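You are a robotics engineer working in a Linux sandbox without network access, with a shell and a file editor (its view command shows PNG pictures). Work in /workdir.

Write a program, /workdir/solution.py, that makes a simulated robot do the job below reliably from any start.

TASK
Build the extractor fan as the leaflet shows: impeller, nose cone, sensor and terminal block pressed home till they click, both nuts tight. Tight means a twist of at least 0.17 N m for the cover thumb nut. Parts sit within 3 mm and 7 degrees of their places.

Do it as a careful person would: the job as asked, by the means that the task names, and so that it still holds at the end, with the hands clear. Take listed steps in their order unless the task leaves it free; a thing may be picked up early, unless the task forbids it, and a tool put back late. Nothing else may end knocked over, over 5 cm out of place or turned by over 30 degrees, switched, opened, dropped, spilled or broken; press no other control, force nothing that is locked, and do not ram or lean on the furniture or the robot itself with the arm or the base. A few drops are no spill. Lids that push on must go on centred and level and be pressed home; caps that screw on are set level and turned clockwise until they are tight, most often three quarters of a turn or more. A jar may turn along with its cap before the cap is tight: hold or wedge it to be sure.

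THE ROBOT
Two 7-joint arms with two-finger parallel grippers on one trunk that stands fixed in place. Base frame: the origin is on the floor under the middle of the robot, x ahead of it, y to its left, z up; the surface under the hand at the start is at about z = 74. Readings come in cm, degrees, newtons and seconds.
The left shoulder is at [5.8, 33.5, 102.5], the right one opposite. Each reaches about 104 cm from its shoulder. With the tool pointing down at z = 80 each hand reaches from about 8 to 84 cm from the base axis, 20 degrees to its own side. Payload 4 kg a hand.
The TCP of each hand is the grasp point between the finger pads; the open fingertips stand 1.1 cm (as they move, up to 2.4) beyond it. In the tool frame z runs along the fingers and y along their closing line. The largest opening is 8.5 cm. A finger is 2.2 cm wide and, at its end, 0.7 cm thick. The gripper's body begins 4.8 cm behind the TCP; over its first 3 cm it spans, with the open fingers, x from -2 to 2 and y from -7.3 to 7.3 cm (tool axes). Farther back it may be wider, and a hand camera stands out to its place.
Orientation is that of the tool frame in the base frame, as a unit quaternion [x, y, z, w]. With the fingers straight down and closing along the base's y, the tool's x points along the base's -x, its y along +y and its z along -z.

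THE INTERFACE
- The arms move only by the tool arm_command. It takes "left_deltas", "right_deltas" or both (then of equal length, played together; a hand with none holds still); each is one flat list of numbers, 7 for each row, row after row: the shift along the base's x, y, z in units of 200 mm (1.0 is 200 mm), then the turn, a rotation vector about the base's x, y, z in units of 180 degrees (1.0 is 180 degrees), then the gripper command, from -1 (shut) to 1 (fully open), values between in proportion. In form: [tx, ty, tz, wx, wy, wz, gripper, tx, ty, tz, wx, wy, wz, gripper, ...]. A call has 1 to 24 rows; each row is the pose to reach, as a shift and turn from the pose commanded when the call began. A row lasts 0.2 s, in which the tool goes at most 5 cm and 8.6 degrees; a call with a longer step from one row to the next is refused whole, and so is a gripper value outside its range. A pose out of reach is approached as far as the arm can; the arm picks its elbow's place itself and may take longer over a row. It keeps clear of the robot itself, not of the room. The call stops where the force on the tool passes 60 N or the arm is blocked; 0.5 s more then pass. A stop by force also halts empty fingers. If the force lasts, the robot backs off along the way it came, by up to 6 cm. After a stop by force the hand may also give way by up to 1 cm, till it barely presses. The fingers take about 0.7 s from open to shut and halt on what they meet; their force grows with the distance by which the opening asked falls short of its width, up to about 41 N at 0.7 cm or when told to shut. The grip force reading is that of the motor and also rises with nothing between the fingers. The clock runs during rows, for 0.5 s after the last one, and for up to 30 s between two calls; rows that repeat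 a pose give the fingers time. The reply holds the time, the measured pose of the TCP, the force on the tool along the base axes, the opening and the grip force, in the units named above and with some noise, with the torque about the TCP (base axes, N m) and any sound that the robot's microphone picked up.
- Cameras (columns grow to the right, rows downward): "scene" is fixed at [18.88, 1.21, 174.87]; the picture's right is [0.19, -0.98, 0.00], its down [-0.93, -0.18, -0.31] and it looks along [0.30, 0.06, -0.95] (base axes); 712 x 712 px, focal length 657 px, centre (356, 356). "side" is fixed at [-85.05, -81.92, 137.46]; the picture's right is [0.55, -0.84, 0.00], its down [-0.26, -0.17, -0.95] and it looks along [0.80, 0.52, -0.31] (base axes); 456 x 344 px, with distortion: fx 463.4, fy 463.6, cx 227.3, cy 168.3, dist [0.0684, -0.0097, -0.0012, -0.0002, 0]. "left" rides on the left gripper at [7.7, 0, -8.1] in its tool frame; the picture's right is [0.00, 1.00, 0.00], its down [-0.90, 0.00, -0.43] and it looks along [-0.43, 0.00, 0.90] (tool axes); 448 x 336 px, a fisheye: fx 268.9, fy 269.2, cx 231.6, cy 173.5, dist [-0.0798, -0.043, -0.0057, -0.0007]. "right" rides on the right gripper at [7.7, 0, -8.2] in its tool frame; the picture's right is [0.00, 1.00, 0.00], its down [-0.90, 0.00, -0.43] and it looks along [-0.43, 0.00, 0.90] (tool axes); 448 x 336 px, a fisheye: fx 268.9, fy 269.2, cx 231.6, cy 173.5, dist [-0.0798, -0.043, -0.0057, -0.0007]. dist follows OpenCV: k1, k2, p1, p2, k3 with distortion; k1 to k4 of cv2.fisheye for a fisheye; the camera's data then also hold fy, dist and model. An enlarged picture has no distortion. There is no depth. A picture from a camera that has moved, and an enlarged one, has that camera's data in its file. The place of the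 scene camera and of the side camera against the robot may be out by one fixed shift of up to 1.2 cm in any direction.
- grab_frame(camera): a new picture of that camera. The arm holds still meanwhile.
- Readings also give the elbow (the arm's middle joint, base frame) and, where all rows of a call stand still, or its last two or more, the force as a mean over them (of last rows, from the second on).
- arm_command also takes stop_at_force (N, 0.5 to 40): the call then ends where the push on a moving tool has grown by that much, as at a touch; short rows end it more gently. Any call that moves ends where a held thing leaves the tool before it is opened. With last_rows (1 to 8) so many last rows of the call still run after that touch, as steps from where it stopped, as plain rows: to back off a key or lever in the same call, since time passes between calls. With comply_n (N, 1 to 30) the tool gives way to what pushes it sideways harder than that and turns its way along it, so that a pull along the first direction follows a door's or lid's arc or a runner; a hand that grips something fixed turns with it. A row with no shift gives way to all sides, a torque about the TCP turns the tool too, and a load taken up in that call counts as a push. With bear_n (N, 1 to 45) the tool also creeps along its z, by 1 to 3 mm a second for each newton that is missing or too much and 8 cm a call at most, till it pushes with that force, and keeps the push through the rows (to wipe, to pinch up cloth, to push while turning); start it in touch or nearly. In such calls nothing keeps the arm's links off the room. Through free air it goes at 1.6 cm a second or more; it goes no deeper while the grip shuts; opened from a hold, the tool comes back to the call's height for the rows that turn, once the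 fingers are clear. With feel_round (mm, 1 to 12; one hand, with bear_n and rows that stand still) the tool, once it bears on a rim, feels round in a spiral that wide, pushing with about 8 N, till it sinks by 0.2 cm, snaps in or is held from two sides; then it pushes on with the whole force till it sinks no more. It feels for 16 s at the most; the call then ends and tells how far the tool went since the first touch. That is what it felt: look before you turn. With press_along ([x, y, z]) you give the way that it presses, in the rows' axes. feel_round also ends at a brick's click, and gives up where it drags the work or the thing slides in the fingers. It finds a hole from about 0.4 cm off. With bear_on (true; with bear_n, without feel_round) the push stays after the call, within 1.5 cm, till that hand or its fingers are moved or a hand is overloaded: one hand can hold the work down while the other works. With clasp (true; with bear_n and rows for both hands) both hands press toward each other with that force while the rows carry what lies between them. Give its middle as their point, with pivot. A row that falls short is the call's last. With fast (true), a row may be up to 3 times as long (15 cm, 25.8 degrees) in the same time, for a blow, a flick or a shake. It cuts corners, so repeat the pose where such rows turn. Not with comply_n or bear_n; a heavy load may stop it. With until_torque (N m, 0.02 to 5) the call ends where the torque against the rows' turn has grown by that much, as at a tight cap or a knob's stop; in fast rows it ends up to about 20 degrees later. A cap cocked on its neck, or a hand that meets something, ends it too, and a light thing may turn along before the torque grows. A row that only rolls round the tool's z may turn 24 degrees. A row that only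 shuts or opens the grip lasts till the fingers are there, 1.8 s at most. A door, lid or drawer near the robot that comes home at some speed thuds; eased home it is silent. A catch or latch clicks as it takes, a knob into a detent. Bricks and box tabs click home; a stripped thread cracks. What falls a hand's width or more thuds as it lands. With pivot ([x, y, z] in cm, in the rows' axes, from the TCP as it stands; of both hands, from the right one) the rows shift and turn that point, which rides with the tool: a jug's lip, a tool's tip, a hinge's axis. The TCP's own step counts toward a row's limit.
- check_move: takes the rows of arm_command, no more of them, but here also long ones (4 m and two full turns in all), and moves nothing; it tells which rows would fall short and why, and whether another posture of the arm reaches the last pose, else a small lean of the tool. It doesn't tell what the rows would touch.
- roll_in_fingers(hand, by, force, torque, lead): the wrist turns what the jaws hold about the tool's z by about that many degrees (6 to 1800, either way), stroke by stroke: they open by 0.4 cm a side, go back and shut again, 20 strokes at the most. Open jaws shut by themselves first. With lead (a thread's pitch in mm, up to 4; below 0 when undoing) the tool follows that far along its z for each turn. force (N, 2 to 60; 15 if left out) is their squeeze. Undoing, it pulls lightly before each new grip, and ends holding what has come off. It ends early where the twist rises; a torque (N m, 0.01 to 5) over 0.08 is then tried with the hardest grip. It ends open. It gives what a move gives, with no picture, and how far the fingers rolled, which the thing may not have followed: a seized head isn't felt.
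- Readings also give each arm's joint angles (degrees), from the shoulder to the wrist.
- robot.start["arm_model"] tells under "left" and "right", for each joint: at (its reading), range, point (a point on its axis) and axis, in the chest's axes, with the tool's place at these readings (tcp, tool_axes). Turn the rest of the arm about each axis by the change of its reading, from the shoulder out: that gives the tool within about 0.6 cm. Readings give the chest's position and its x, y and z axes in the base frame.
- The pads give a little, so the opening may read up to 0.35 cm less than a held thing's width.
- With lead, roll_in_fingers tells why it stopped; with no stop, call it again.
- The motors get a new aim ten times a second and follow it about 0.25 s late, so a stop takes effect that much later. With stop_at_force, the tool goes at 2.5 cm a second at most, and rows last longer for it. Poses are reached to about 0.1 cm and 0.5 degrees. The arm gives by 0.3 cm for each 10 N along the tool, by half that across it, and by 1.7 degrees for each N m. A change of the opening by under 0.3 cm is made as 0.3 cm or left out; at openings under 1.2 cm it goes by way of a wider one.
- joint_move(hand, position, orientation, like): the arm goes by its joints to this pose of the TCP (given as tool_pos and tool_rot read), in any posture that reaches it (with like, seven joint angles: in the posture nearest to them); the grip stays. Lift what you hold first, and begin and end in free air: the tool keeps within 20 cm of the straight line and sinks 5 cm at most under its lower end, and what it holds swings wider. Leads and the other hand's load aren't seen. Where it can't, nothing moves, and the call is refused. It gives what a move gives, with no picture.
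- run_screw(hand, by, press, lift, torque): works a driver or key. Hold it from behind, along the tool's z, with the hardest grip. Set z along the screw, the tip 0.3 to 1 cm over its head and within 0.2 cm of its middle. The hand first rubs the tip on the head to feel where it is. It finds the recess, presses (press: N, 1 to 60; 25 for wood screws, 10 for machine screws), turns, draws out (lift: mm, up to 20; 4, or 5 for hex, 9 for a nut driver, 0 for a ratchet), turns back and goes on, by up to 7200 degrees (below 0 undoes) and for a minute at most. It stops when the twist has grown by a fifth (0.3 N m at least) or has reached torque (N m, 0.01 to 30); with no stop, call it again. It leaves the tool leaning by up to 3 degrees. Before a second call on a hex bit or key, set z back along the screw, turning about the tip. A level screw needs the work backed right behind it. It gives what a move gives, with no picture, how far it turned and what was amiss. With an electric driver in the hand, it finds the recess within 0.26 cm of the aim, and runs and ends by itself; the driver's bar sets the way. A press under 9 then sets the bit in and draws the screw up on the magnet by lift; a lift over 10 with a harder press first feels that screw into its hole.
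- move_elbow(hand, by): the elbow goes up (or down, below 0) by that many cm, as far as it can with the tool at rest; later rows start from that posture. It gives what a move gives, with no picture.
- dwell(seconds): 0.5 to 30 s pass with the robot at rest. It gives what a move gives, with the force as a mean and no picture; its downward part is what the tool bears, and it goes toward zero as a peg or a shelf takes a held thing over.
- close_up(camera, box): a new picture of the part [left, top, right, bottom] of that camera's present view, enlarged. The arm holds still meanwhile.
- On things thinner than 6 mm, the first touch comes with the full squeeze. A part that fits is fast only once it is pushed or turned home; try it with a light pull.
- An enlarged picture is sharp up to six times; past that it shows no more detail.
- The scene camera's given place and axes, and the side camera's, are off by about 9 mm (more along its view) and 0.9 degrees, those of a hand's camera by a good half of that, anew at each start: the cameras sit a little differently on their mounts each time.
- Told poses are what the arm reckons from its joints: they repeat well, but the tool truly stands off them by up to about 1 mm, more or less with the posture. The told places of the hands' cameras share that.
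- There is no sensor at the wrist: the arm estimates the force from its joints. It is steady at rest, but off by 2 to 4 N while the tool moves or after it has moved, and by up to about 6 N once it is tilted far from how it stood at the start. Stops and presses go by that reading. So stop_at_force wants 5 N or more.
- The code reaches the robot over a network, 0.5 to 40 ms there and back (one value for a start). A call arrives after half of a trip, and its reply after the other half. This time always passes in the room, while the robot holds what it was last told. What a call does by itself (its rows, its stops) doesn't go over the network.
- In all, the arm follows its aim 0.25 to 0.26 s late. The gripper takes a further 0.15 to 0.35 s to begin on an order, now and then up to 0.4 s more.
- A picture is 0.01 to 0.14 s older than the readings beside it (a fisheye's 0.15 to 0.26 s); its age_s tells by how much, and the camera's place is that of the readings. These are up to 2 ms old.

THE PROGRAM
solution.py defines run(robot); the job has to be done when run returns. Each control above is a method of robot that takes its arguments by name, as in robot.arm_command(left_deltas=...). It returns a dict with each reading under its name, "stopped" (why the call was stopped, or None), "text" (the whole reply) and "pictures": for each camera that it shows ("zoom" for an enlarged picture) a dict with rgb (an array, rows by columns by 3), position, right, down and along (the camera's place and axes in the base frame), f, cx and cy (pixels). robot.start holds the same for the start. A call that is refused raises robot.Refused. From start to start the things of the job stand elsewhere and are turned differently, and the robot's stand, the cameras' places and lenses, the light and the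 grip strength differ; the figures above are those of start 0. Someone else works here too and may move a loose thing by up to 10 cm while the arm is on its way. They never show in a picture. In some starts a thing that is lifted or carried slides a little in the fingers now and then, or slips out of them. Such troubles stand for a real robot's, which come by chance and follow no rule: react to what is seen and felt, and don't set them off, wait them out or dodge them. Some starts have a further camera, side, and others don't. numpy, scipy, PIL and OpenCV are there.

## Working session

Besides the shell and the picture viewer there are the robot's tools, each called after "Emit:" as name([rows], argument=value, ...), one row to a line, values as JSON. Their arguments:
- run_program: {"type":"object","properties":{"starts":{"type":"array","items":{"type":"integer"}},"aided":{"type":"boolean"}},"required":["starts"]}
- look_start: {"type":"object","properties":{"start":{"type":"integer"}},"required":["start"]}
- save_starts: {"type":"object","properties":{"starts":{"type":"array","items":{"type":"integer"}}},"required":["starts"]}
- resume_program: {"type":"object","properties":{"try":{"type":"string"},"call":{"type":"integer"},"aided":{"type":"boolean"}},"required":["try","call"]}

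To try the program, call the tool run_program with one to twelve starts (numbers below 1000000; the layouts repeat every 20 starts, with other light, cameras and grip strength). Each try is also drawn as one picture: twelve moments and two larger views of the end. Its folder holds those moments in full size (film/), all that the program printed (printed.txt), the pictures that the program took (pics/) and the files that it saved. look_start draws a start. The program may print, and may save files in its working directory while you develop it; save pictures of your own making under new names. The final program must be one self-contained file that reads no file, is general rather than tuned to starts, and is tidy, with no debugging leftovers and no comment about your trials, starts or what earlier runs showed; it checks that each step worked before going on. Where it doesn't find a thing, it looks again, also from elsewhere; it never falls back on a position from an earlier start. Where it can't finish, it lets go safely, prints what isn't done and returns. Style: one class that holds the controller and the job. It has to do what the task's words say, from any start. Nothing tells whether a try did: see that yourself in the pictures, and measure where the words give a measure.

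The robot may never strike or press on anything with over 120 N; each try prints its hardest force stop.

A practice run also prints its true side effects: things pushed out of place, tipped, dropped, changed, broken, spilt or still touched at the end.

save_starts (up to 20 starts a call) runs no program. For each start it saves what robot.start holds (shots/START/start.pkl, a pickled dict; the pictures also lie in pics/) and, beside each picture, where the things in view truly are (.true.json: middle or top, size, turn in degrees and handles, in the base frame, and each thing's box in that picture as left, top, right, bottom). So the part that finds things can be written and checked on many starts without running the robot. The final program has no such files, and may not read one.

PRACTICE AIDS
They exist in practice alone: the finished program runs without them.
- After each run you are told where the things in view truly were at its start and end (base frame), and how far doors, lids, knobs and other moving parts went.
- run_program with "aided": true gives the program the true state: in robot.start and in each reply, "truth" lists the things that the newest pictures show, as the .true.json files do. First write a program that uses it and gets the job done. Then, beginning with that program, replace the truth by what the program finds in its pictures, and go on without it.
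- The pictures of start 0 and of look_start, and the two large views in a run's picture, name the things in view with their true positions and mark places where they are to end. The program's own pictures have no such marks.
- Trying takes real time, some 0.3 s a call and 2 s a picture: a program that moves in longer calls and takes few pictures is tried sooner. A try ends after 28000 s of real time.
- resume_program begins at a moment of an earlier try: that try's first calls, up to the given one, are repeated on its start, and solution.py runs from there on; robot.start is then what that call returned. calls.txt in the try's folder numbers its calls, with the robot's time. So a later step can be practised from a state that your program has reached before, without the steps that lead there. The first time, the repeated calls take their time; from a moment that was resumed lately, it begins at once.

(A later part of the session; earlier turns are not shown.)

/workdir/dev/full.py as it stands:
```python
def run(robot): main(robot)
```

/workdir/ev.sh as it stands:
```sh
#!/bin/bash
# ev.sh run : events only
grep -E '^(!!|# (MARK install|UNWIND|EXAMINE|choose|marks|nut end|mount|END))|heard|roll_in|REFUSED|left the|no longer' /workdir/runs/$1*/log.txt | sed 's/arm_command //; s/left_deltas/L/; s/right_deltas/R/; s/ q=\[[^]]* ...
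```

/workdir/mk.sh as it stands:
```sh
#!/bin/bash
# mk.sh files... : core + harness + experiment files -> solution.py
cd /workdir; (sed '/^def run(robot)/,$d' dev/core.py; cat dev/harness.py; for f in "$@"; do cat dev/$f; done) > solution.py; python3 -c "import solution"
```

Emit:
resume_program(try="026_start6", call=250, aided=true)

```text
start 6: the program ran to its end; ended at 1106 s after 219 calls; force stops 0; side effects: none; picture: runs/027_start6/film.png
truly, at the start (base frame, cm): fan back plate middle [42.1, -4.1, 78.1], turned -81.0 degrees; fan motor middle [33.5, 19.1, 76.3], turned -93.0 degrees; timer board middle [50.5, 18.4, 76.5], turned -93.0 degrees; capacitor middle [49.2, 26.9, 76.3], turned 141.0 degrees; fan cover middle [47.4, -30.9, 78.6], turned -100.0 degrees; impeller middle [34.8, 31.4, 75.7], turned -18.0 degrees; nose cone middle [44.7, 17.6, 75.1], turned 9.0 degrees; humidity sensor middle [38.0, 21.4, 75.0], turned -110.0 degrees; terminal block middle [41.0, 17.0, 75.0], turned -71.0 degrees; cover thumb nut middle [32.9, -18.2, 75.5], turned 149.0 degrees; cover thumb nut middle [33.3, -35.7, 75.5], turned 161.0 degrees; fan cover tray middle [43.9, -30.2, 74.6], turned -100.0 degrees; fan parts tray middle [43.3, 24.7, 74.7], turned -93.0 degrees; fan leaflet middle [75.8, 4.7, 87.3], turned -93.0 degrees
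truly, at the end (base frame, cm): fan back plate middle [42.0, -4.3, 78.1], turned -82.0 degrees; fan motor middle [42.0, -4.3, 76.4], turned -48.0 degrees; timer board middle [44.1, -10.5, 76.6], turned -82.0 degrees; capacitor middle [36.6, 1.3, 76.4], turned 81.0 degrees; fan cover middle [42.0, -4.3, 78.7], turned -82.0 degrees; impeller middle [42.1, -4.3, 78.5], turned 3.0 degrees; nose cone middle [42.0, -4.3, 80.0], turned -116.0 degrees; humidity sensor middle [41.6, 2.1, 76.2], turned -82.0 degrees; terminal block middle [35.7, -5.2, 76.0], turned -82.0 degrees; cover thumb nut middle [47.4, 3.0, 82.4], turned -151.0 degrees; cover thumb nut middle [36.6, -11.5, 82.4], turned -160.0 degrees; fan cover tray middle [43.9, -30.2, 74.6], turned -100.0 degrees; fan parts tray middle [43.3, 24.7, 74.7], turned -93.0 degrees
The fan is built.
```

```bash
cd /workdir; ./ev.sh 027_start6 260
```

```text
# MARK install terminal block 251 t 445.20 cpu 0.55
# marks 0.00
# marks 0.00
# marks 0.58
# choose present left terminal block turning_grasps 10.69 open 4.36 hd -162 lean -30 strain 0.39
# choose present left terminal block flat_grasps 0.65 open 4.38 hd -72 lean 0 strain 0.00
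# choose pick left terminal block flat_grasps 0.65 open 4.38 hd -72 lean 0 strain 0.00
# marks 0.55
# choose present left terminal block turning_grasps 0.35 open 4.36 hd -90 lean -30 strain 0.00
# choose pick left terminal block turning_grasps 0.35 open 4.36 hd -90 lean -30 strain 0.00
# marks 0.56
# choose present left terminal block seating_grasps 1.69 open 4.40 hd 90 lean 0 strain 0.61
# choose pick left terminal block seating_grasps 1.69 open 4.40 hd 90 lean 0 strain 0.61
315 {L: 4} t=563.4 F=[-1.7, 3.2, 29.6] w=2.99 g=40.1 || heard: snap
# MARK install cover 319 t 568.20 cpu 11.35
# choose present right cover seating_grasps 0.50 open 4.80 hd -10 lean 0 strain 0.00
# choose pick right cover seating_grasps 0.50 open 4.80 hd -10 lean 0 strain 0.00
# MARK install first nut 344 t 610.00 cpu 14.01
# choose present right first nut seating_grasps 1.23 open 3.90 hd 42 lean 0 strain 0.50
# choose pick right first nut seating_grasps 1.23 open 3.90 hd 42 lean 0 strain 0.50
371 roll_in_fingers {hand: right, by: 900, force: 20, torque: 0.08, lead: 1.0} t=708.2 F=[-1.6, -0.5, 0.8] w=3.75 g=0.0 || fingers rolled: 900.0 strokes: 6
381 roll_in_fingers {hand: right, by: 900, force: 20, torque: 0.08, lead: 1.0} t=785.4 F=[0.0, 0.2, 0.5] w=3.75 g=0.1 || fingers rolled: 900.0 strokes: 6
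391 roll_in_fingers {hand: right, by: 900, force: 20, torque: 0.08, lead: 1.0} t=828.0 F=[-0.8, 0.3, 0.2] w=3.75 g=0.1 || fingers rolled: 289.0 strokes: 4 stopped: the twist at the wrist rose to the torque asked for
400 roll_in_fingers {hand: right, by: 60, force: 40, torque: 0.3, lead: 1.0} t=850.4 F=[-0.5, 0.3, -0.2] w=3.73 g=0.0 || fingers rolled: 27.0 strokes: 2 stopped: the twist at the wrist rose to the torque asked for
# nut end | err[-0.14  0.12 -0.08] yaw=-164.0 tilt=0 foot=81.3 | err[-0.06  0.09 -0.1 ] yaw=-81.0 tilt=0 foot=74.5
# MARK install second nut 405 t 854.80 cpu 18.48
# choose present right second nut seating_grasps 1.95 open 3.90 hd 60 lean 0 strain 0.06
# choose pick right second nut seating_grasps 1.95 open 3.90 hd 60 lean 0 strain 0.06
433 roll_in_fingers {hand: right, by: 900, force: 20, torque: 0.08, lead: 1.0} t=951.9 F=[-0.4, 1.3, 0.4] w=3.75 g=0.1 || fingers rolled: 900.0 strokes: 6
443 roll_in_fingers {hand: right, by: 900, force: 20, torque: 0.08, lead: 1.0} t=1027.7 F=[-1.5, 0.7, 0.0] w=3.75 g=0.1 || fingers rolled: 900.0 strokes: 6
453 roll_in_fingers {hand: right, by: 900, force: 20, torque: 0.08, lead: 1.0} t=1070.7 F=[-0.1, 0.9, 0.7] w=3.75 g=0.1 || fingers rolled: 284.0 strokes: 4 stopped: the twist at the wrist rose to the torque asked for
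462 roll_in_fingers {hand: right, by: 60, force: 40, torque: 0.3, lead: 1.0} t=1091.9 F=[-0.4, 0.1, 0.5] w=3.73 g=0.1 || fingers rolled: 11.0 strokes: 2 stopped: the twist at the wrist rose to the torque asked for
# nut end | err[-0.1  -0.02 -0.07] yaw=-151.0 tilt=0 foot=81.3 | err[-0.12  0.03 -0.09] yaw=-82.0 tilt=0 foot=74.5
# UNWIND right
!! The fan is built.
# END t 1105.70 cpu 23.28
```

View /workdir/runs/027_start6/film.png

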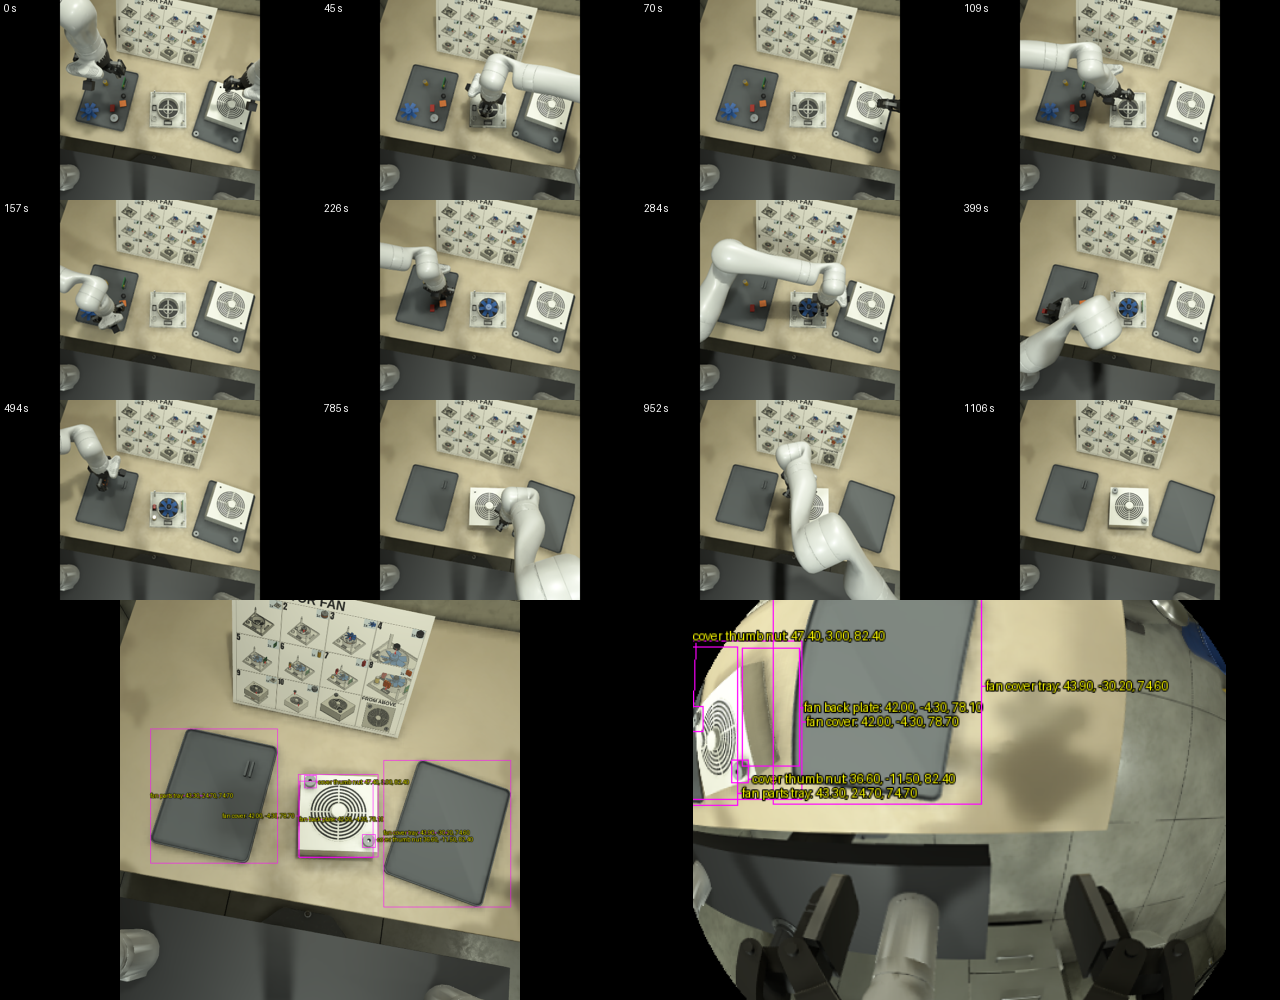

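```bash
cd /workdir; for r in 025_start9 026_start10 027_start6; do echo $r; grep -E "roll_in|standing_proud\] (first|second)|nut end" runs/$r/log.txt | sed 's/ pos=.*||//; s/hardest.*N//' | tr -d "'" | cut -c1-210; done; grep -h "roll_in" runs/017_start0/log.txt | sed 's/ pos=.*||//' | cut -c1-200 | tail
```

```text
025_start9
# fit[standing_proud] first nut 0.75 [ 0.03 -0.    0.55] [-0.3  1.  -0. ] | err[-0.09 -0.2  -0.06] yaw=-9.0 tilt=0 foot=81.9
# fit[standing_proud] first nut 0.75 [ 0.03 -0.   -0.04] [-0.4  1.  -0. ] | err[-0.09 -0.2  -0.06] yaw=-9.0 tilt=0 foot=81.9
324 roll_in_fingers {hand: right, by: 900, force: 20, torque: 0.08, lead: 1.0} t=613.6 fingers rolled: 900.0 strokes: 6
# fit[standing_proud] first nut 0.72 [ 0.02 -0.01  0.28] [-0.3  0.6 -0.3] | err[-0.07 -0.18 -0.04] yaw=171.0 tilt=0 foot=81.6
# fit[standing_proud] first nut 0.73 [ 0.03 -0.01 -0.31] [-0.3  0.6 -0.2] | err[-0.07 -0.18 -0.03] yaw=171.0 tilt=0 foot=81.6
334 roll_in_fingers {hand: right, by: 900, force: 20, torque: 0.08, lead: 1.0} t=691.7 fingers rolled: 900.0 strokes: 6
# fit[standing_proud] first nut 0.76 [ 0.02 -0.01  0.05] [-0.3  0.8 -0. ] | err[-0.14 -0.12 -0.06] yaw=-9.0 tilt=0 foot=81.4
# fit[standing_proud] first nut 0.76 [ 0.02 -0.01 -0.54] [-0.3  0.9  0.3] | err[-0.14 -0.12 -0.05] yaw=-9.0 tilt=0 foot=81.4
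344 roll_in_fingers {hand: right, by: 900, force: 20, torque: 0.08, lead: 1.0} t=734.4 fingers rolled: 272.0 strokes: 4 stopped: the twist at the wrist rose to the torque asked for
# fit[standing_proud] first nut 0.76 [ 0.02 -0.   -0.03] [-0.3  0.9 -0.1] | err[-0.16 -0.12 -0.04] yaw=61.0 tilt=0 foot=81.3
# fit[standing_proud] first nut 0.76 [ 0.02  0.   -0.62] [-0.4  1.  -0.2] | err[-0.16 -0.12 -0.03] yaw=61.0 tilt=0 foot=81.3
353 roll_in_fingers {hand: right, by: 60, force: 40, torque: 0.3, lead: 1.0} t=758.4 fingers rolled: 11.0 strokes: 2 stopped: the twist at the wrist rose to the torque asked for
# nut end | err[-0.07 -0.22 -0.02] yaw=37.0 tilt=0 foot=81.3 | err[-0.08 -0.21 -0.03] yaw=-89.0 tilt=0 foot=74.5
# fit[standing_proud] second nut 0.69 [-0.    0.01  0.43] [-0.6 -0.1 -0. ] | err[-0.12 -0.28 -0.18] yaw=139.0 tilt=0 foot=81.9
# fit[standing_proud] second nut 0.66 [-0.    0.01 -0.15] [-0.8 -0.  -0. ] | err[-0.11 -0.28 -0.16] yaw=139.0 tilt=0 foot=81.9
386 roll_in_fingers {hand: right, by: 900, force: 20, torque: 0.08, lead: 1.0} t=863.7 fingers rolled: 900.0 strokes: 6
# fit[standing_proud] second nut 0.66 [0.   0.02 0.2 ] [-0.7  0.  -0. ] | err[-0.03 -0.22 -0.11] yaw=-41.0 tilt=0 foot=81.6
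# fit[standing_proud] second nut 0.66 [ 0.    0.02 -0.39] [-0.8  0.1 -0. ] | err[-0.03 -0.22 -0.1 ] yaw=-41.0 tilt=0 foot=81.6
396 roll_in_fingers {hand: right, by: 900, force: 20, torque: 0.08, lead: 1.0} t=941.7 fingers rolled: 900.0 strokes: 6
# fit[standing_proud] second nut 0.65 [ 0.    0.01 -0.07] [-0.5 -0.1 -0.1] | err[-0.11 -0.25 -0.18] yaw=138.0 tilt=0 foot=81.4
# fit[standing_proud] second nut 0.66 [ 0.    0.   -0.67] [-0.5 -0.3 -0.1] | err[-0.11 -0.25 -0.18] yaw=138.0 tilt=0 foot=81.4
406 roll_in_fingers {hand: right, by: 900, force: 20, torque: 0.08, lead: 1.0} t=985.1 fingers rolled: 269.0 strokes: 4 stopped: the twist at the wrist rose to the torque asked for
# fit[standing_proud] second nut 0.63 [-0.01  0.02 -0.13] [-0.6  0.3  0. ] | err[-0.09 -0.18 -0.13] yaw=-150.0 tilt=0 foot=81.3
# fit[standing_proud] second nut 0.63 [-0.01  0.02 -0.72] [-0.6  0.4  0. ] | err[-0.09 -0.18 -0.12] yaw=-150.0 tilt=0 foot=81.3
415 roll_in_fingers {hand: right, by: 60, force: 40, torque: 0.3, lead: 1.0} t=1006.8 fingers rolled: 11.0 strokes: 2 stopped: the twist at the wrist rose to the torque asked for
# nut end | err[-0.08 -0.2  -0.01] yaw=-175.0 tilt=0 foot=81.3 | err[-0.15 -0.23 -0.02] yaw=-90.0 tilt=0 foot=74.5
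026_start10
# fit[standing_proud] first nut 0.65 [ 0.07 -0.01  0.67] [-0.1  2.3 -0. ] | err[-0.02  0.14  0.01] yaw=58.0 tilt=0 foot=81.9
# fit[standing_proud] first nut 0.65 [ 0.07 -0.01  0.08] [-0.2  2.4 -0. ] | err[-0.02  0.14  0.01] yaw=58.0 tilt=0 foot=81.9
359 roll_in_fingers {hand: right, by: 900, force: 20, torque: 0.08, lead: 1.0} t=696.0 fingers rolled: 900.0 strokes: 6
# fit[standing_proud] first nut 0.59 [ 0.05 -0.02  0.37] [ 0.3  2.  -0.1] | err[-0.    0.13 -0.  ] yaw=-122.0 tilt=0 foot=81.6
# fit[standing_proud] first nut 0.58 [ 0.06 -0.01 -0.2 ] [-0.1  2.2 -0. ] | err[-0.    0.14  0.03] yaw=-122.0 tilt=0 foot=81.6
369 roll_in_fingers {hand: right, by: 900, force: 20, torque: 0.08, lead: 1.0} t=772.9 fingers rolled: 900.0 strokes: 6
# fit[standing_proud] first nut 0.62 [ 0.06 -0.01  0.14] [-0.1  2.  -0. ] | err[ 0.02  0.13 -0.02] yaw=57.0 tilt=0 foot=81.4
# fit[standing_proud] first nut 0.62 [ 0.06 -0.01 -0.45] [-0.1  2.1 -0. ] | err[ 0.02  0.13 -0.01] yaw=57.0 tilt=0 foot=81.4
379 roll_in_fingers {hand: right, by: 900, force: 20, torque: 0.08, lead: 1.0} t=815.3 fingers rolled: 269.0 strokes: 4 stopped: the twist at the wrist rose to the torque asked for
# fit[standing_proud] first nut 0.63 [ 0.06 -0.02  0.05] [0.1 2.  0.2] | err[ 0.04  0.12 -0.02] yaw=125.0 tilt=0 foot=81.3
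# fit[standing_proud] first nut 0.65 [ 0.06 -0.02 -0.55] [0.  2.  0.6] | err[ 0.04  0.12 -0.01] yaw=125.0 tilt=0 foot=81.3
388 roll_in_fingers {hand: right, by: 60, force: 40, torque: 0.3, lead: 1.0} t=836.7 fingers rolled: 2.0 strokes: 2 stopped: the twist at the wrist rose to the torque asked for
# nut end | err[-0.03  0.14 -0.07] yaw=108.0 tilt=0 foot=81.3 | err[ 0.07  0.04 -0.08] yaw=-91.0 tilt=0 foot=74.5
# fit[standing_proud] second nut 0.66 [-0.    0.01  0.52] [-0.8  0.3  0.1] | err[-0.03  0.08 -0.15] yaw=53.0 tilt=0 foot=81.9
# fit[standing_proud] second nut 0.66 [-0.    0.02 -0.07] [-0.9  0.3  0.1] | err[-0.03  0.08 -0.14] yaw=53.0 tilt=0 foot=81.9
421 roll_in_fingers {hand: right, by: 900, force: 20, torque: 0.08, lead: 1.0} t=947.2 fingers rolled: 900.0 strokes: 6
# fit[standing_proud] second nut 0.65 [-0.01  0.01  0.24] [-0.4  0.3  0.2] | err[-0.04  0.08 -0.12] yaw=-128.0 tilt=0 foot=81.6
# fit[standing_proud] second nut 0.63 [-0.01  0.01 -0.35] [-0.4  0.3  0.2] | err[-0.04  0.08 -0.12] yaw=-128.0 tilt=0 foot=81.6
431 roll_in_fingers {hand: right, by: 900, force: 20, torque: 0.08, lead: 1.0} t=1024.4 fingers rolled: 900.0 strokes: 6
# fit[standing_proud] second nut 0.68 [-0.01  0.01 -0.  ] [-0.5  0.2  0. ] | err[-0.01  0.03 -0.17] yaw=51.0 tilt=0 foot=81.4
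# fit[standing_proud] second nut 0.72 [-0.01  0.01 -0.58] [-0.6  0.3  0.1] | err[-0.01  0.03 -0.15] yaw=51.0 tilt=0 foot=81.4
441 roll_in_fingers {hand: right, by: 900, force: 20, torque: 0.08, lead: 1.0} t=1067.7 fingers rolled: 290.0 strokes: 4 stopped: the twist at the wrist rose to the torque asked for
# fit[standing_proud] second nut 0.68 [-0.01  0.02 -0.05] [-0.9  0.8  0.2] | err[-0.01  0.08 -0.12] yaw=119.0 tilt=0 foot=81.3
# fit[standing_proud] second nut 0.69 [-0.01  0.02 -0.63] [-1.   0.8  0.2] | err[-0.01  0.09 -0.1 ] yaw=119.0 tilt=0 foot=81.3
450 roll_in_fingers {hand: right, by: 60, force: 40, torque: 0.3, lead: 1.0} t=1089.1 fingers rolled: 11.0 strokes: 2 stopped: the twist at the wrist rose to the torque asked for
# nut end | err[-0.    0.06 -0.07] yaw=95.0 tilt=0 foot=81.3 | err[-0.08  0.05 -0.08] yaw=-92.0 tilt=0 foot=74.5
027_start6
# fit[standing_proud] first nut 0.82 [0.01 0.03 0.63] [-1.2  1.1  0. ] | err[-0.13  0.15 -0.04] yaw=154.0 tilt=0 foot=81.9
# fit[standing_proud] first nut 0.82 [0.01 0.03 0.04] [-1.3  1.2  0. ] | err[-0.13  0.15 -0.03] yaw=154.0 tilt=0 foot=81.9
371 roll_in_fingers {hand: right, by: 900, force: 20, torque: 0.08, lead: 1.0} t=708.2 fingers rolled: 900.0 strokes: 6
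# fit[standing_proud] first nut 0.85 [0.01 0.02 0.39] [-1.   0.9 -0. ] | err[-0.13  0.05  0.02] yaw=-27.0 tilt=0 foot=81.6
# fit[standing_proud] first nut 0.85 [ 0.01  0.03 -0.2 ] [-1.1  1.   0. ] | err[-0.13  0.06  0.02] yaw=-27.0 tilt=0 foot=81.6
381 roll_in_fingers {hand: right, by: 900, force: 20, torque: 0.08, lead: 1.0} t=785.4 fingers rolled: 900.0 strokes: 6
# fit[standing_proud] first nut 0.85 [0.   0.02 0.12] [-0.7  0.6 -0. ] | err[-0.14  0.14 -0.06] yaw=154.0 tilt=0 foot=81.4
# fit[standing_proud] first nut 0.85 [ 0.01  0.03 -0.47] [-1.1  0.5  0. ] | err[-0.13  0.14 -0.05] yaw=154.0 tilt=0 foot=81.4
391 roll_in_fingers {hand: right, by: 900, force: 20, torque: 0.08, lead: 1.0} t=828.0 fingers rolled: 289.0 strokes: 4 stopped: the twist at the wrist rose to the torque asked for
# fit[standing_proud] first nut 0.78 [0.   0.02 0.04] [-1.2  0.2  0. ] | err[-0.14  0.04 -0.04] yaw=-141.0 tilt=0 foot=81.3
# fit[standing_proud] first nut 0.76 [ 0.    0.02 -0.55] [-1.3  0.3  0. ] | err[-0.14  0.04 -0.04] yaw=-141.0 tilt=0 foot=81.3
400 roll_in_fingers {hand: right, by: 60, force: 40, torque: 0.3, lead: 1.0} t=850.4 fingers rolled: 27.0 strokes: 2 stopped: the twist at the wrist rose to the torque asked for
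# nut end | err[-0.14  0.12 -0.08] yaw=-164.0 tilt=0 foot=81.3 | err[-0.06  0.09 -0.1 ] yaw=-81.0 tilt=0 foot=74.5
# fit[standing_proud] second nut 0.66 [-0.01  0.02  0.52] [-0.9  0.2 -0. ] | err[-0.18  0.02 -0.16] yaw=160.0 tilt=0 foot=81.9
# fit[standing_proud] second nut 0.69 [-0.01  0.02 -0.07] [-1.   0.2 -0. ] | err[-0.18  0.03 -0.15] yaw=160.0 tilt=0 foot=81.9
433 roll_in_fingers {hand: right, by: 900, force: 20, torque: 0.08, lead: 1.0} t=951.9 fingers rolled: 900.0 strokes: 6
# fit[standing_proud] second nut 0.66 [-0.01  0.01  0.24] [-0.7  0.2  0. ] | err[-0.17  0.02 -0.14] yaw=-20.0 tilt=0 foot=81.6
# fit[standing_proud] second nut 0.66 [-0.01  0.02 -0.36] [-0.8  0.3  0. ] | err[-0.16  0.03 -0.13] yaw=-20.0 tilt=0 foot=81.6
443 roll_in_fingers {hand: right, by: 900, force: 20, torque: 0.08, lead: 1.0} t=1027.7 fingers rolled: 900.0 strokes: 6
# fit[standing_proud] second nut 0.65 [-0.03  0.02 -0.05] [-0.7  0.   0.1] | err[-0.17  0.02 -0.22] yaw=160.0 tilt=0 foot=81.4
# fit[standing_proud] second nut 0.66 [-0.02  0.02 -0.64] [-0.7  0.1  0.2] | err[-0.16  0.02 -0.21] yaw=160.0 tilt=0 foot=81.4
453 roll_in_fingers {hand: right, by: 900, force: 20, torque: 0.08, lead: 1.0} t=1070.7 fingers rolled: 284.0 strokes: 4 stopped: the twist at the wrist rose to the torque asked for
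# fit[standing_proud] second nut 0.69 [-0.02  0.01 -0.08] [-0.8  0.3 -0. ] | err[-0.12 -0.01 -0.15] yaw=-132.0 tilt=0 foot=81.3
# fit[standing_proud] second nut 0.66 [-0.02  0.02 -0.67] [-0.8  0.4  0.2] | err[-0.12 -0.   -0.14] yaw=-132.0 tilt=0 foot=81.3
462 roll_in_fingers {hand: right, by: 60, force: 40, torque: 0.3, lead: 1.0} t=1091.9 fingers rolled: 11.0 strokes: 2 stopped: the twist at the wrist rose to the torque asked for
# nut end | err[-0.1  -0.02 -0.07] yaw=-151.0 tilt=0 foot=81.3 | err[-0.12  0.03 -0.09] yaw=-82.0 tilt=0 foot=74.5
366 roll_in_fingers {'hand': 'right', 'by': 90, 'force': 15, 'torque': 0.4, 'lead': 1.0} t=738.1 fingers rolled: 1.0 strokes: 2 stopped: the twist at the wrist rose to the torque asked for
382 roll_in_fingers {'hand': 'right', 'by': 90, 'force': 15, 'torque': 0.3, 'lead': 1.0} t=770.2 fingers rolled: 1.0 strokes: 2 stopped: the twist at the wrist rose to the torque asked for
385 roll_in_fingers {'hand': 'right', 'by': 90, 'force': 15, 'torque': 0.45, 'lead': 1.0} t=783.0 fingers rolled: 1.0 strokes: 2 stopped: the twist at the wrist rose to the torque asked for
395 roll_in_fingers {'hand': 'right', 'by': -20, 'force': 15, 'torque': 0.05, 'lead': -1.0} t=802.5 fingers rolled: 0.0 strokes: 2 stopped: the twist at the wrist rose to the torque asked for
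398 roll_in_fingers {'hand': 'right', 'by': -20, 'force': 15, 'torque': 0.12, 'lead': -1.0} t=815.4 fingers rolled: 0.0 strokes: 2 stopped: the twist at the wrist rose to the torque asked for
401 roll_in_fingers {'hand': 'right', 'by': -20, 'force': 15, 'torque': 0.2, 'lead': -1.0} t=828.0 fingers rolled: -1.0 strokes: 2 stopped: the twist at the wrist rose to the torque asked for
404 roll_in_fingers {'hand': 'right', 'by': -20, 'force': 15, 'torque': 0.3, 'lead': -1.0} t=842.2 fingers rolled: -20.0 strokes: 2
407 roll_in_fingers {'hand': 'right', 'by': -20, 'force': 15, 'torque': 0.45, 'lead': -1.0} t=856.9 fingers rolled: -20.0 strokes: 2
417 roll_in_fingers {'hand': 'right', 'by': 200, 'force': 15, 'torque': 0.3, 'lead': 1.0} t=878.9 fingers rolled: 2.0 strokes: 2 stopped: the twist at the wrist rose to the torque asked for
420 roll_in_fingers {'hand': 'right', 'by': 90, 'force': 15, 'torque': 0.45, 'lead': 1.0} t=892.5 fingers rolled: 1.0 strokes: 2 stopped: the twist at the wrist rose to the torque asked for
```

```bash
cd /workdir; ./mk.sh full.py
```

```text
(no output)
```

Emit:
run_program(starts=[2,7,8,11], aided=true)

```text
start 2: the program ran to its end; ended at 1212 s after 537 calls; force stops 0; side effects: none; picture: runs/028_start2/film.png
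truly, at the start (base frame, cm): fan back plate middle [46.6, -5.2, 78.1], turned -86.0 degrees; fan motor middle [40.7, 11.0, 76.3], turned -146.0 degrees; timer board middle [57.1, 12.2, 76.5], turned -90.0 degrees; capacitor middle [56.2, 23.2, 76.3], turned 101.0 degrees; fan cover middle [51.5, -39.0, 78.6], turned -92.0 degrees; impeller middle [41.3, 25.0, 75.7], turned 103.0 degrees; nose cone middle [50.2, 23.7, 75.1], turned -97.0 degrees; humidity sensor middle [58.5, 8.1, 75.0], turned -135.0 degrees; terminal block middle [51.0, 9.5, 75.0], turned 20.0 degrees; cover thumb nut middle [38.2, -33.9, 75.5], turned -92.0 degrees; cover thumb nut middle [36.3, -38.2, 75.5], turned 132.0 degrees; fan parts tray middle [49.5, 18.2, 74.7], turned -90.0 degrees; fan cover tray middle [48.0, -38.8, 74.6], turned -92.0 degrees; fan leaflet middle [75.7, -19.3, 87.3], turned -91.0 degrees
truly, at the end (base frame, cm): fan back plate middle [46.4, -5.2, 78.1], turned -86.0 degrees; fan motor middle [46.4, -5.2, 76.4], turned 150.0 degrees; timer board middle [48.1, -11.5, 76.6], turned -86.0 degrees; capacitor middle [41.4, 0.7, 76.4], turned 46.0 degrees; fan cover middle [46.4, -5.1, 78.7], turned -86.0 degrees; impeller middle [46.4, -5.2, 78.5], turned 107.0 degrees; nose cone middle [46.4, -5.2, 80.0], turned 177.0 degrees; humidity sensor middle [46.4, 1.3, 76.2], turned -85.0 degrees; terminal block middle [40.0, -5.6, 76.0], turned 94.0 degrees; cover thumb nut middle [40.5, -12.0, 82.4], turned -32.0 degrees; cover thumb nut middle [52.3, 1.7, 82.4], turned -163.0 degrees; fan cover tray middle [48.0, -38.8, 74.6], turned -92.0 degrees; fan parts tray middle [49.6, 18.2, 74.7], turned -89.0 degrees
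The fan is built.

start 7: the program ran to its end; ended at 979 s after 422 calls; force stops 0; side effects: none; picture: runs/028_start7/film.png
truly, at the start (base frame, cm): fan back plate middle [40.3, 5.6, 78.1], turned -83.0 degrees; fan motor middle [37.1, 23.7, 76.3], turned -79.0 degrees; timer board middle [53.8, 27.0, 76.5], turned -79.0 degrees; capacitor middle [44.9, 38.0, 76.3], turned -65.0 degrees; fan cover middle [47.6, -22.3, 78.6], turned -89.0 degrees; impeller middle [37.7, 34.0, 75.7], turned -79.0 degrees; nose cone middle [44.5, 25.1, 75.1], turned -79.0 degrees; humidity sensor middle [43.2, 28.8, 75.0], turned -153.0 degrees; terminal block middle [53.4, 33.1, 75.0], turned -13.0 degrees; cover thumb nut middle [34.2, -14.0, 75.5], turned -22.0 degrees; cover thumb nut middle [35.4, -28.4, 75.5], turned -134.0 degrees; fan cover tray middle [44.1, -22.4, 74.6], turned -89.0 degrees; fan parts tray middle [45.3, 31.4, 74.7], turned -79.0 degrees; fan leaflet middle [79.1, -2.3, 87.3], turned -102.0 degrees
truly, at the end (base frame, cm): fan back plate middle [40.4, 5.5, 78.1], turned -84.0 degrees; fan motor middle [40.5, 5.5, 76.4], turned -128.0 degrees; timer board middle [42.4, -0.7, 76.6], turned -84.0 degrees; capacitor middle [35.3, 11.3, 76.4], turned -140.0 degrees; fan cover middle [40.5, 5.5, 78.7], turned -84.0 degrees; impeller middle [40.5, 5.5, 78.5], turned -66.0 degrees; nose cone middle [40.5, 5.5, 80.0], turned -78.0 degrees; humidity sensor middle [40.2, 11.9, 76.2], turned 96.0 degrees; terminal block middle [34.1, 4.8, 76.0], turned 96.0 degrees; cover thumb nut middle [46.1, 12.6, 82.4], turned 63.0 degrees; cover thumb nut middle [34.8, -1.5, 82.4], turned -32.0 degrees; fan parts tray middle [45.3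, 31.4, 74.7], turned -79.0 degrees; fan cover tray middle [44.1, -22.4, 74.6], turned -89.0 degrees
The fan is built.

start 8: the program ran to its end; ended at 1119 s after 490 calls; force stops 0; side effects: none; picture: runs/028_start8/film.png
truly, at the start (base frame, cm): fan back plate middle [41.2, 2.3, 78.1], turned -98.0 degrees; fan motor middle [32.3, 22.8, 76.3], turned -102.0 degrees; timer board middle [50.1, 22.6, 76.5], turned -85.0 degrees; capacitor middle [48.0, 26.0, 76.3], turned -113.0 degrees; fan cover middle [48.6, -22.0, 78.6], turned -88.0 degrees; impeller middle [43.4, 34.2, 75.7], turned -54.0 degrees; nose cone middle [40.6, 21.7, 75.1], turned -85.0 degrees; humidity sensor middle [51.3, 37.0, 75.0], turned -112.0 degrees; terminal block middle [54.0, 28.3, 75.0], turned 147.0 degrees; cover thumb nut middle [33.8, -13.8, 75.5], turned -83.0 degrees; cover thumb nut middle [37.4, -31.2, 75.5], turned 53.0 degrees; fan parts tray middle [42.1, 27.9, 74.7], turned -85.0 degrees; fan cover tray middle [45.1, -22.1, 74.6], turned -88.0 degrees; fan leaflet middle [79.5, -1.8, 87.3], turned -94.0 degrees
truly, at the end (base frame, cm): fan back plate middle [41.1, 2.2, 78.1], turned -99.0 degrees; fan motor middle [41.1, 2.1, 76.4], turned -123.0 degrees; timer board middle [41.3, -4.4, 76.6], turned -99.0 degrees; capacitor middle [37.6, 9.1, 76.4], turned -130.0 degrees; fan cover middle [41.1, 2.2, 78.7], turned 81.0 degrees; impeller middle [41.1, 2.1, 78.5], turned -36.0 degrees; nose cone middle [41.1, 2.1, 80.0], turned -174.0 degrees; humidity sensor middle [42.6, 8.4, 76.2], turned 81.0 degrees; terminal block middle [34.8, 3.2, 76.0], turned -99.0 degrees; cover thumb nut middle [48.4, 7.5, 82.4], turned -22.0 degrees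; cover thumb nut middle [33.8, -3.2, 82.4], turned 120.0 degrees; fan parts tray middle [42.1, 27.9, 74.7], turned -85.0 degrees; fan cover tray middle [45.1, -22.1, 74.6], turned -88.0 degrees
Trouble: the sensor is not where it was.
The fan is built.

start 11: the program ran to its end; ended at 1124 s after 524 calls; force stops 0; side effects: none; picture: runs/028_start11/film.png
truly, at the start (base frame, cm): fan back plate middle [49.9, -0.1, 78.1], turned -100.0 degrees; fan motor middle [45.3, 23.3, 76.3], turned -79.0 degrees; timer board middle [62.0, 26.6, 76.5], turned -79.0 degrees; capacitor middle [51.6, 23.4, 76.3], turned 64.0 degrees; fan cover middle [55.6, -28.5, 78.6], turned -102.0 degrees; impeller middle [43.4, 35.9, 75.7], turned 151.0 degrees; nose cone middle [52.1, 28.8, 75.1], turned -75.0 degrees; humidity sensor middle [55.1, 32.8, 75.0], turned -135.0 degrees; terminal block middle [63.2, 33.7, 75.0], turned 130.0 degrees; cover thumb nut middle [43.4, -21.3, 75.5], turned -102.0 degrees; cover thumb nut middle [43.3, -31.0, 75.5], turned -135.0 degrees; fan cover tray middle [52.2, -27.8, 74.6], turned -102.0 degrees; fan parts tray middle [53.5, 31.0, 74.7], turned -79.0 degrees
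truly, at the end (base frame, cm): fan back plate middle [49.7, -0.2, 78.1], turned -101.0 degrees; fan motor middle [49.8, -0.2, 76.4], turned -67.0 degrees; timer board middle [49.8, -6.7, 76.6], turned -101.0 degrees; capacitor middle [46.5, 6.8, 76.4], turned 34.0 degrees; fan cover middle [49.8, -0.2, 78.7], turned -101.0 degrees; impeller middle [49.8, -0.2, 78.5], turned 168.0 degrees; nose cone middle [49.8, -0.2, 80.0], turned 137.0 degrees; humidity sensor middle [51.4, 6.0, 76.2], turned 79.0 degrees; terminal block middle [43.5, 1.0, 76.0], turned 79.0 degrees; cover thumb nut middle [42.3, -5.3, 82.4], turned 90.0 degrees; cover thumb nut middle [57.2, 4.9, 82.4], turned -77.0 degrees; fan parts tray middle [53.5, 31.0, 74.7], turned -79.0 degrees; fan cover tray middle [52.2, -27.8, 74.6], turned -102.0 degrees
Trouble: the impeller is not where it was.
The fan is built.
```

```bash
cd /workdir; for s in 8 11; do echo == $s; ./ev.sh 028_start$s 230 | grep -v -e "choose present" -e "rolled: 900"; done
```

```text
== 8
# UNWIND left
# UNWIND right
# mount 8 [-0.36  0.14 -0.5 ] [-0.05  0.42  0.37] table 74.00 bright 117.10 noise 0.31
# UNWIND right
# mount 8 [0.43 0.21 0.12] [0.18 0.09 0.34] table 74.04 bright 113.34 noise 0.48
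# MARK install motor 62 t 136.10 cpu 46.16
# choose pick left motor seating_grasps 1.53 open 5.20 hd -3 lean 0 strain 0.45
# MARK install impeller 84 t 166.80 cpu 48.54
# choose pick left impeller seating_grasps 0.55 open 4.18 hd -42 lean 0 strain 0.00
105 {L: 4} t=198.1 F=[-3.5, 1.7, 29.3] w=2.76 g=44.1 || heard: snap
# MARK install nose cone 109 t 202.90 cpu 50.88
# choose pick left nose cone seating_grasps 0.50 open 3.60 hd -41 lean 0 strain 0.00
128 {L: 3} t=229.1 F=[-4.1, 2.3, 21.3] w=2.2 g=44.1 || heard: snap
# MARK install timer board 132 t 233.50 cpu 52.83
# choose pick left timer board seating_grasps 0.89 open 6.40 hd -84 lean 0 strain 0.00
# MARK install capacitor 166 t 280.20 cpu 54.06
# marks 0.95
# choose pick left capacitor seating_grasps 0.74 open 3.20 hd -70 lean 0 strain 0.00
# MARK install sensor 191 t 314.40 cpu 56.41
# marks 0.27
# choose pick left sensor flat_grasps 0.96 open 3.36 hd 97 lean 0 strain 0.50
!! Trouble: the sensor is not where it was.
# MARK install sensor 207 t 349.30 cpu 67.25
# EXAMINE sensor [45.48 31.34 75.02] True [(0.9, -0.0), (0.9, 0.0), (0.9, 0.0), (0.9, 0.0), (0.9, 0.0), (0.9, 0.0), (0.9, -0.0), (0.89, 0.0)] rest [(0.79, 0.0)] | err[-0.09 -0.03  0.12] yaw=-104.0 tilt=90 foot=74.4 my tilt 90
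# marks 0.00
# marks 0.27
# choose pick left sensor flat_grasps 0.38 open 4.78 hd 17 lean 0 strain 0.02
# marks 0.26
# choose pick left sensor turning_grasps 0.35 open 3.36 hd 31 lean -30 strain 0.00
# marks 0.31
# choose pick left sensor seating_grasps 2.21 open 3.40 hd 91 lean 0 strain 0.75
276 {L: 2} t=471.0 F=[-2.1, 1.1, 20.4] w=2.0 g=43.3 || heard: snap
# MARK install terminal block 280 t 475.70 cpu 80.28
# marks 0.57
# choose pick left terminal block flat_grasps 3.69 open 3.68 hd -33 lean 0 strain 0.00
# marks 0.53
# choose pick left terminal block turning_grasps 0.35 open 4.36 hd 0 lean -30 strain 0.00
# marks 0.56
# choose pick left terminal block seating_grasps 3.15 open 4.40 hd -89 lean -12 strain 0.63
336 {L: 7} t=570.8 F=[-4.6, 2.9, 25.1] w=3.0 g=44.1 || heard: snap
# MARK install cover 340 t 575.20 cpu 87.33
# choose pick right cover seating_grasps 0.54 open 4.80 hd 2 lean 0 strain 0.00
# UNWIND left
# MARK install first nut 366 t 620.80 cpu 89.27
# choose pick right first nut seating_grasps 1.34 open 3.90 hd 75 lean 0 strain 0.00
413 roll_in_fingers {hand: right, by: 900, force: 20, torque: 0.08, lead: 1.0} t=840.3 F=[0.6, 1.5, 1.1] w=3.72 g=0.2 || fingers rolled: 278.0 strokes: 4 stopped: the twist at the wrist rose to the torque asked for
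422 roll_in_fingers {hand: right, by: 60, force: 40, torque: 0.3, lead: 1.0} t=862.6 F=[-0.7, 0.7, 0.0] w=3.72 g=0.0 || fingers rolled: 11.0 strokes: 2 stopped: the twist at the wrist rose to the torque asked for
# nut end | err[ 0.07 -0.06 -0.01] yaw=121.0 tilt=0 foot=81.3 | err[ 0.03 -0.05 -0.03] yaw=82.0 tilt=0 foot=74.5
# MARK install second nut 427 t 867.10 cpu 92.36
# choose pick right second nut seating_grasps 1.23 open 3.20 hd 95 lean 0 strain 0.00
474 roll_in_fingers {hand: right, by: 900, force: 20, torque: 0.08, lead: 1.0} t=1083.7 F=[0.6, 0.3, 0.9] w=3.6 g=0.1 || fingers rolled: 275.0 strokes: 4 stopped: the twist at the wrist rose to the torque asked for
483 roll_in_fingers {hand: right, by: 60, force: 40, torque: 0.3, lead: 1.0} t=1105.5 F=[-1.1, -0.2, 0.9] w=3.76 g=0.0 || fingers rolled: 11.0 strokes: 2 stopped: the twist at the wrist rose to the torque asked for
# nut end | err[-0.05 -0.04 -0.02] yaw=-22.0 tilt=0 foot=81.3 | err[-0.09 -0.02 -0.04] yaw=81.0 tilt=0 foot=74.5
# UNWIND right
!! The fan is built.
# END t 1119.10 cpu 96.07
== 11
# UNWIND left
# UNWIND right
# mount 8 [-0.08  0.06  0.92] [0.33 0.37 0.36] table 74.04 bright 126.08 noise 0.27
# mount 8 [ 0.23 -0.58  1.15] [-0.04 -0.12 -1.05] table 74.05 bright 102.47 noise 0.30
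# MARK install motor 60 t 131.80 cpu 46.58
# choose pick left motor seating_grasps 1.21 open 5.20 hd -23 lean 0 strain 0.00
# MARK install impeller 82 t 162.80 cpu 48.77
# choose pick left impeller seating_grasps 0.60 open 4.18 hd -27 lean 0 strain 0.00
!! Trouble: the impeller is not where it was.
# MARK install impeller 94 t 196.30 cpu 64.38
# EXAMINE impeller [46.05 32.13 75.78] True [(0.91, 1.0), (0.91, 1.0), (0.91, 1.0), (0.91, 1.0), (0.9, 1.0), (0.9, 1.0), (0.9, 1.0), (0.29, 1.0)] rest [(0.9, 1.0)] | err[-0.07 -0.07  0.08] yaw=152.0 tilt=0 foot=74.4 my tilt 0
# choose pick left impeller seating_grasps 0.50 open 4.18 hd -41 lean 0 strain 0.00
124 {L: 4} t=238.1 F=[-2.3, 2.9, 30.3] w=2.79 g=35.9 || head pan, tilt: [6.3, 52.5] heard: snap
# MARK install nose cone 128 t 243.10 cpu 68.83
# choose pick left nose cone seating_grasps 0.68 open 3.60 hd 49 lean 0 strain 0.23
148 {L: 4} t=271.7 F=[-2.0, 2.5, 20.7] w=2.2 g=36.0 || head pan, tilt: [6.3, 52.5] heard: snap
# MARK install timer board 152 t 276.30 cpu 71.02
# choose pick left timer board seating_grasps 0.86 open 6.40 hd -79 lean 0 strain 0.00
# MARK install capacitor 179 t 314.90 cpu 71.96
# marks 0.98
# choose pick left capacitor seating_grasps 0.68 open 3.20 hd -11 lean 0 strain 0.00
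# MARK install sensor 204 t 347.20 cpu 74.07
# marks 0.00
# marks 0.25
# choose pick left sensor turning_grasps 0.43 open 3.36 hd 15 lean -30 strain 0.20
# marks 0.30
# choose pick left sensor seating_grasps 1.36 open 3.40 hd 91 lean 0 strain 0.37
247 {L: 6} t=418.8 F=[-2.9, 1.9, 14.1] w=1.99 g=35.3 || head pan, tilt: [6.3, 52.5] heard: snap
# MARK install terminal block 251 t 423.00 cpu 77.03
# marks 0.00
# marks 0.56
# choose pick left terminal block flat_grasps 0.40 open 4.36 hd 40 lean 0 strain 0.04
# marks 0.55
# choose pick left terminal block turning_grasps 0.35 open 4.36 hd 30 lean -30 strain 0.00
# marks 0.56
# choose pick left terminal block seating_grasps 1.35 open 4.40 hd 91 lean 0 strain 0.43
332 {L: 4} t=540.4 F=[-3.1, 2.9, 31.3] w=3.0 g=35.7 || head pan, tilt: [6.3, 52.5] heard: snap
# MARK install cover 336 t 545.20 cpu 84.10
# choose pick right cover seating_grasps 0.54 open 4.80 hd -12 lean 0 strain 0.00
# MARK install first nut 360 t 585.60 cpu 86.00
# choose pick right first nut seating_grasps 0.58 open 3.90 hd 0 lean 0 strain 0.01
443 roll_in_fingers {hand: right, by: 900, force: 20, torque: 0.08, lead: 1.0} t=834.1 F=[0.3, 1.3, -0.2] w=3.76 g=0.0 || head pan, tilt: [6.3, 52.5] fingers rolled: 279.0 strokes: 4 stopped: the twist at the wrist rose to the tor
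452 roll_in_fingers {hand: right, by: 60, force: 40, torque: 0.3, lead: 1.0} t=855.0 F=[-0.6, 1.6, -0.7] w=3.72 g=0.1 || head pan, tilt: [6.3, 52.5] fingers rolled: 11.0 strokes: 2 stopped: the twist at the wrist rose to the torqu
# nut end | err[ 0.1  -0.01  0.02] yaw=90.0 tilt=0 foot=81.3 | err[ 0.12 -0.18  0.01] yaw=-101.0 tilt=0 foot=74.5
# MARK install second nut 457 t 859.40 cpu 89.66
# choose pick right second nut seating_grasps 0.64 open 3.90 hd 45 lean 0 strain 0.00
# UNWIND right
508 roll_in_fingers {hand: left, by: 900, force: 20, torque: 0.08, lead: 1.0} t=1089.5 F=[1.1, -0.7, 1.8] w=3.76 g=0.1 || head pan, tilt: [6.3, 52.5] fingers rolled: 269.0 strokes: 4 stopped: the twist at the wrist rose to the tor
517 roll_in_fingers {hand: left, by: 60, force: 40, torque: 0.3, lead: 1.0} t=1110.5 F=[0.9, 0.8, 2.1] w=3.72 g=0.0 || head pan, tilt: [6.3, 52.5] fingers rolled: 2.0 strokes: 2 stopped: the twist at the wrist rose to the torque a
# nut end | err[-0.04 -0.01  0.05] yaw=-77.0 tilt=0 foot=81.3 | err[-0.13  0.02  0.03] yaw=-101.0 tilt=0 foot=74.5
# UNWIND left
!! The fan is built.
# END t 1123.80 cpu 92.83
```

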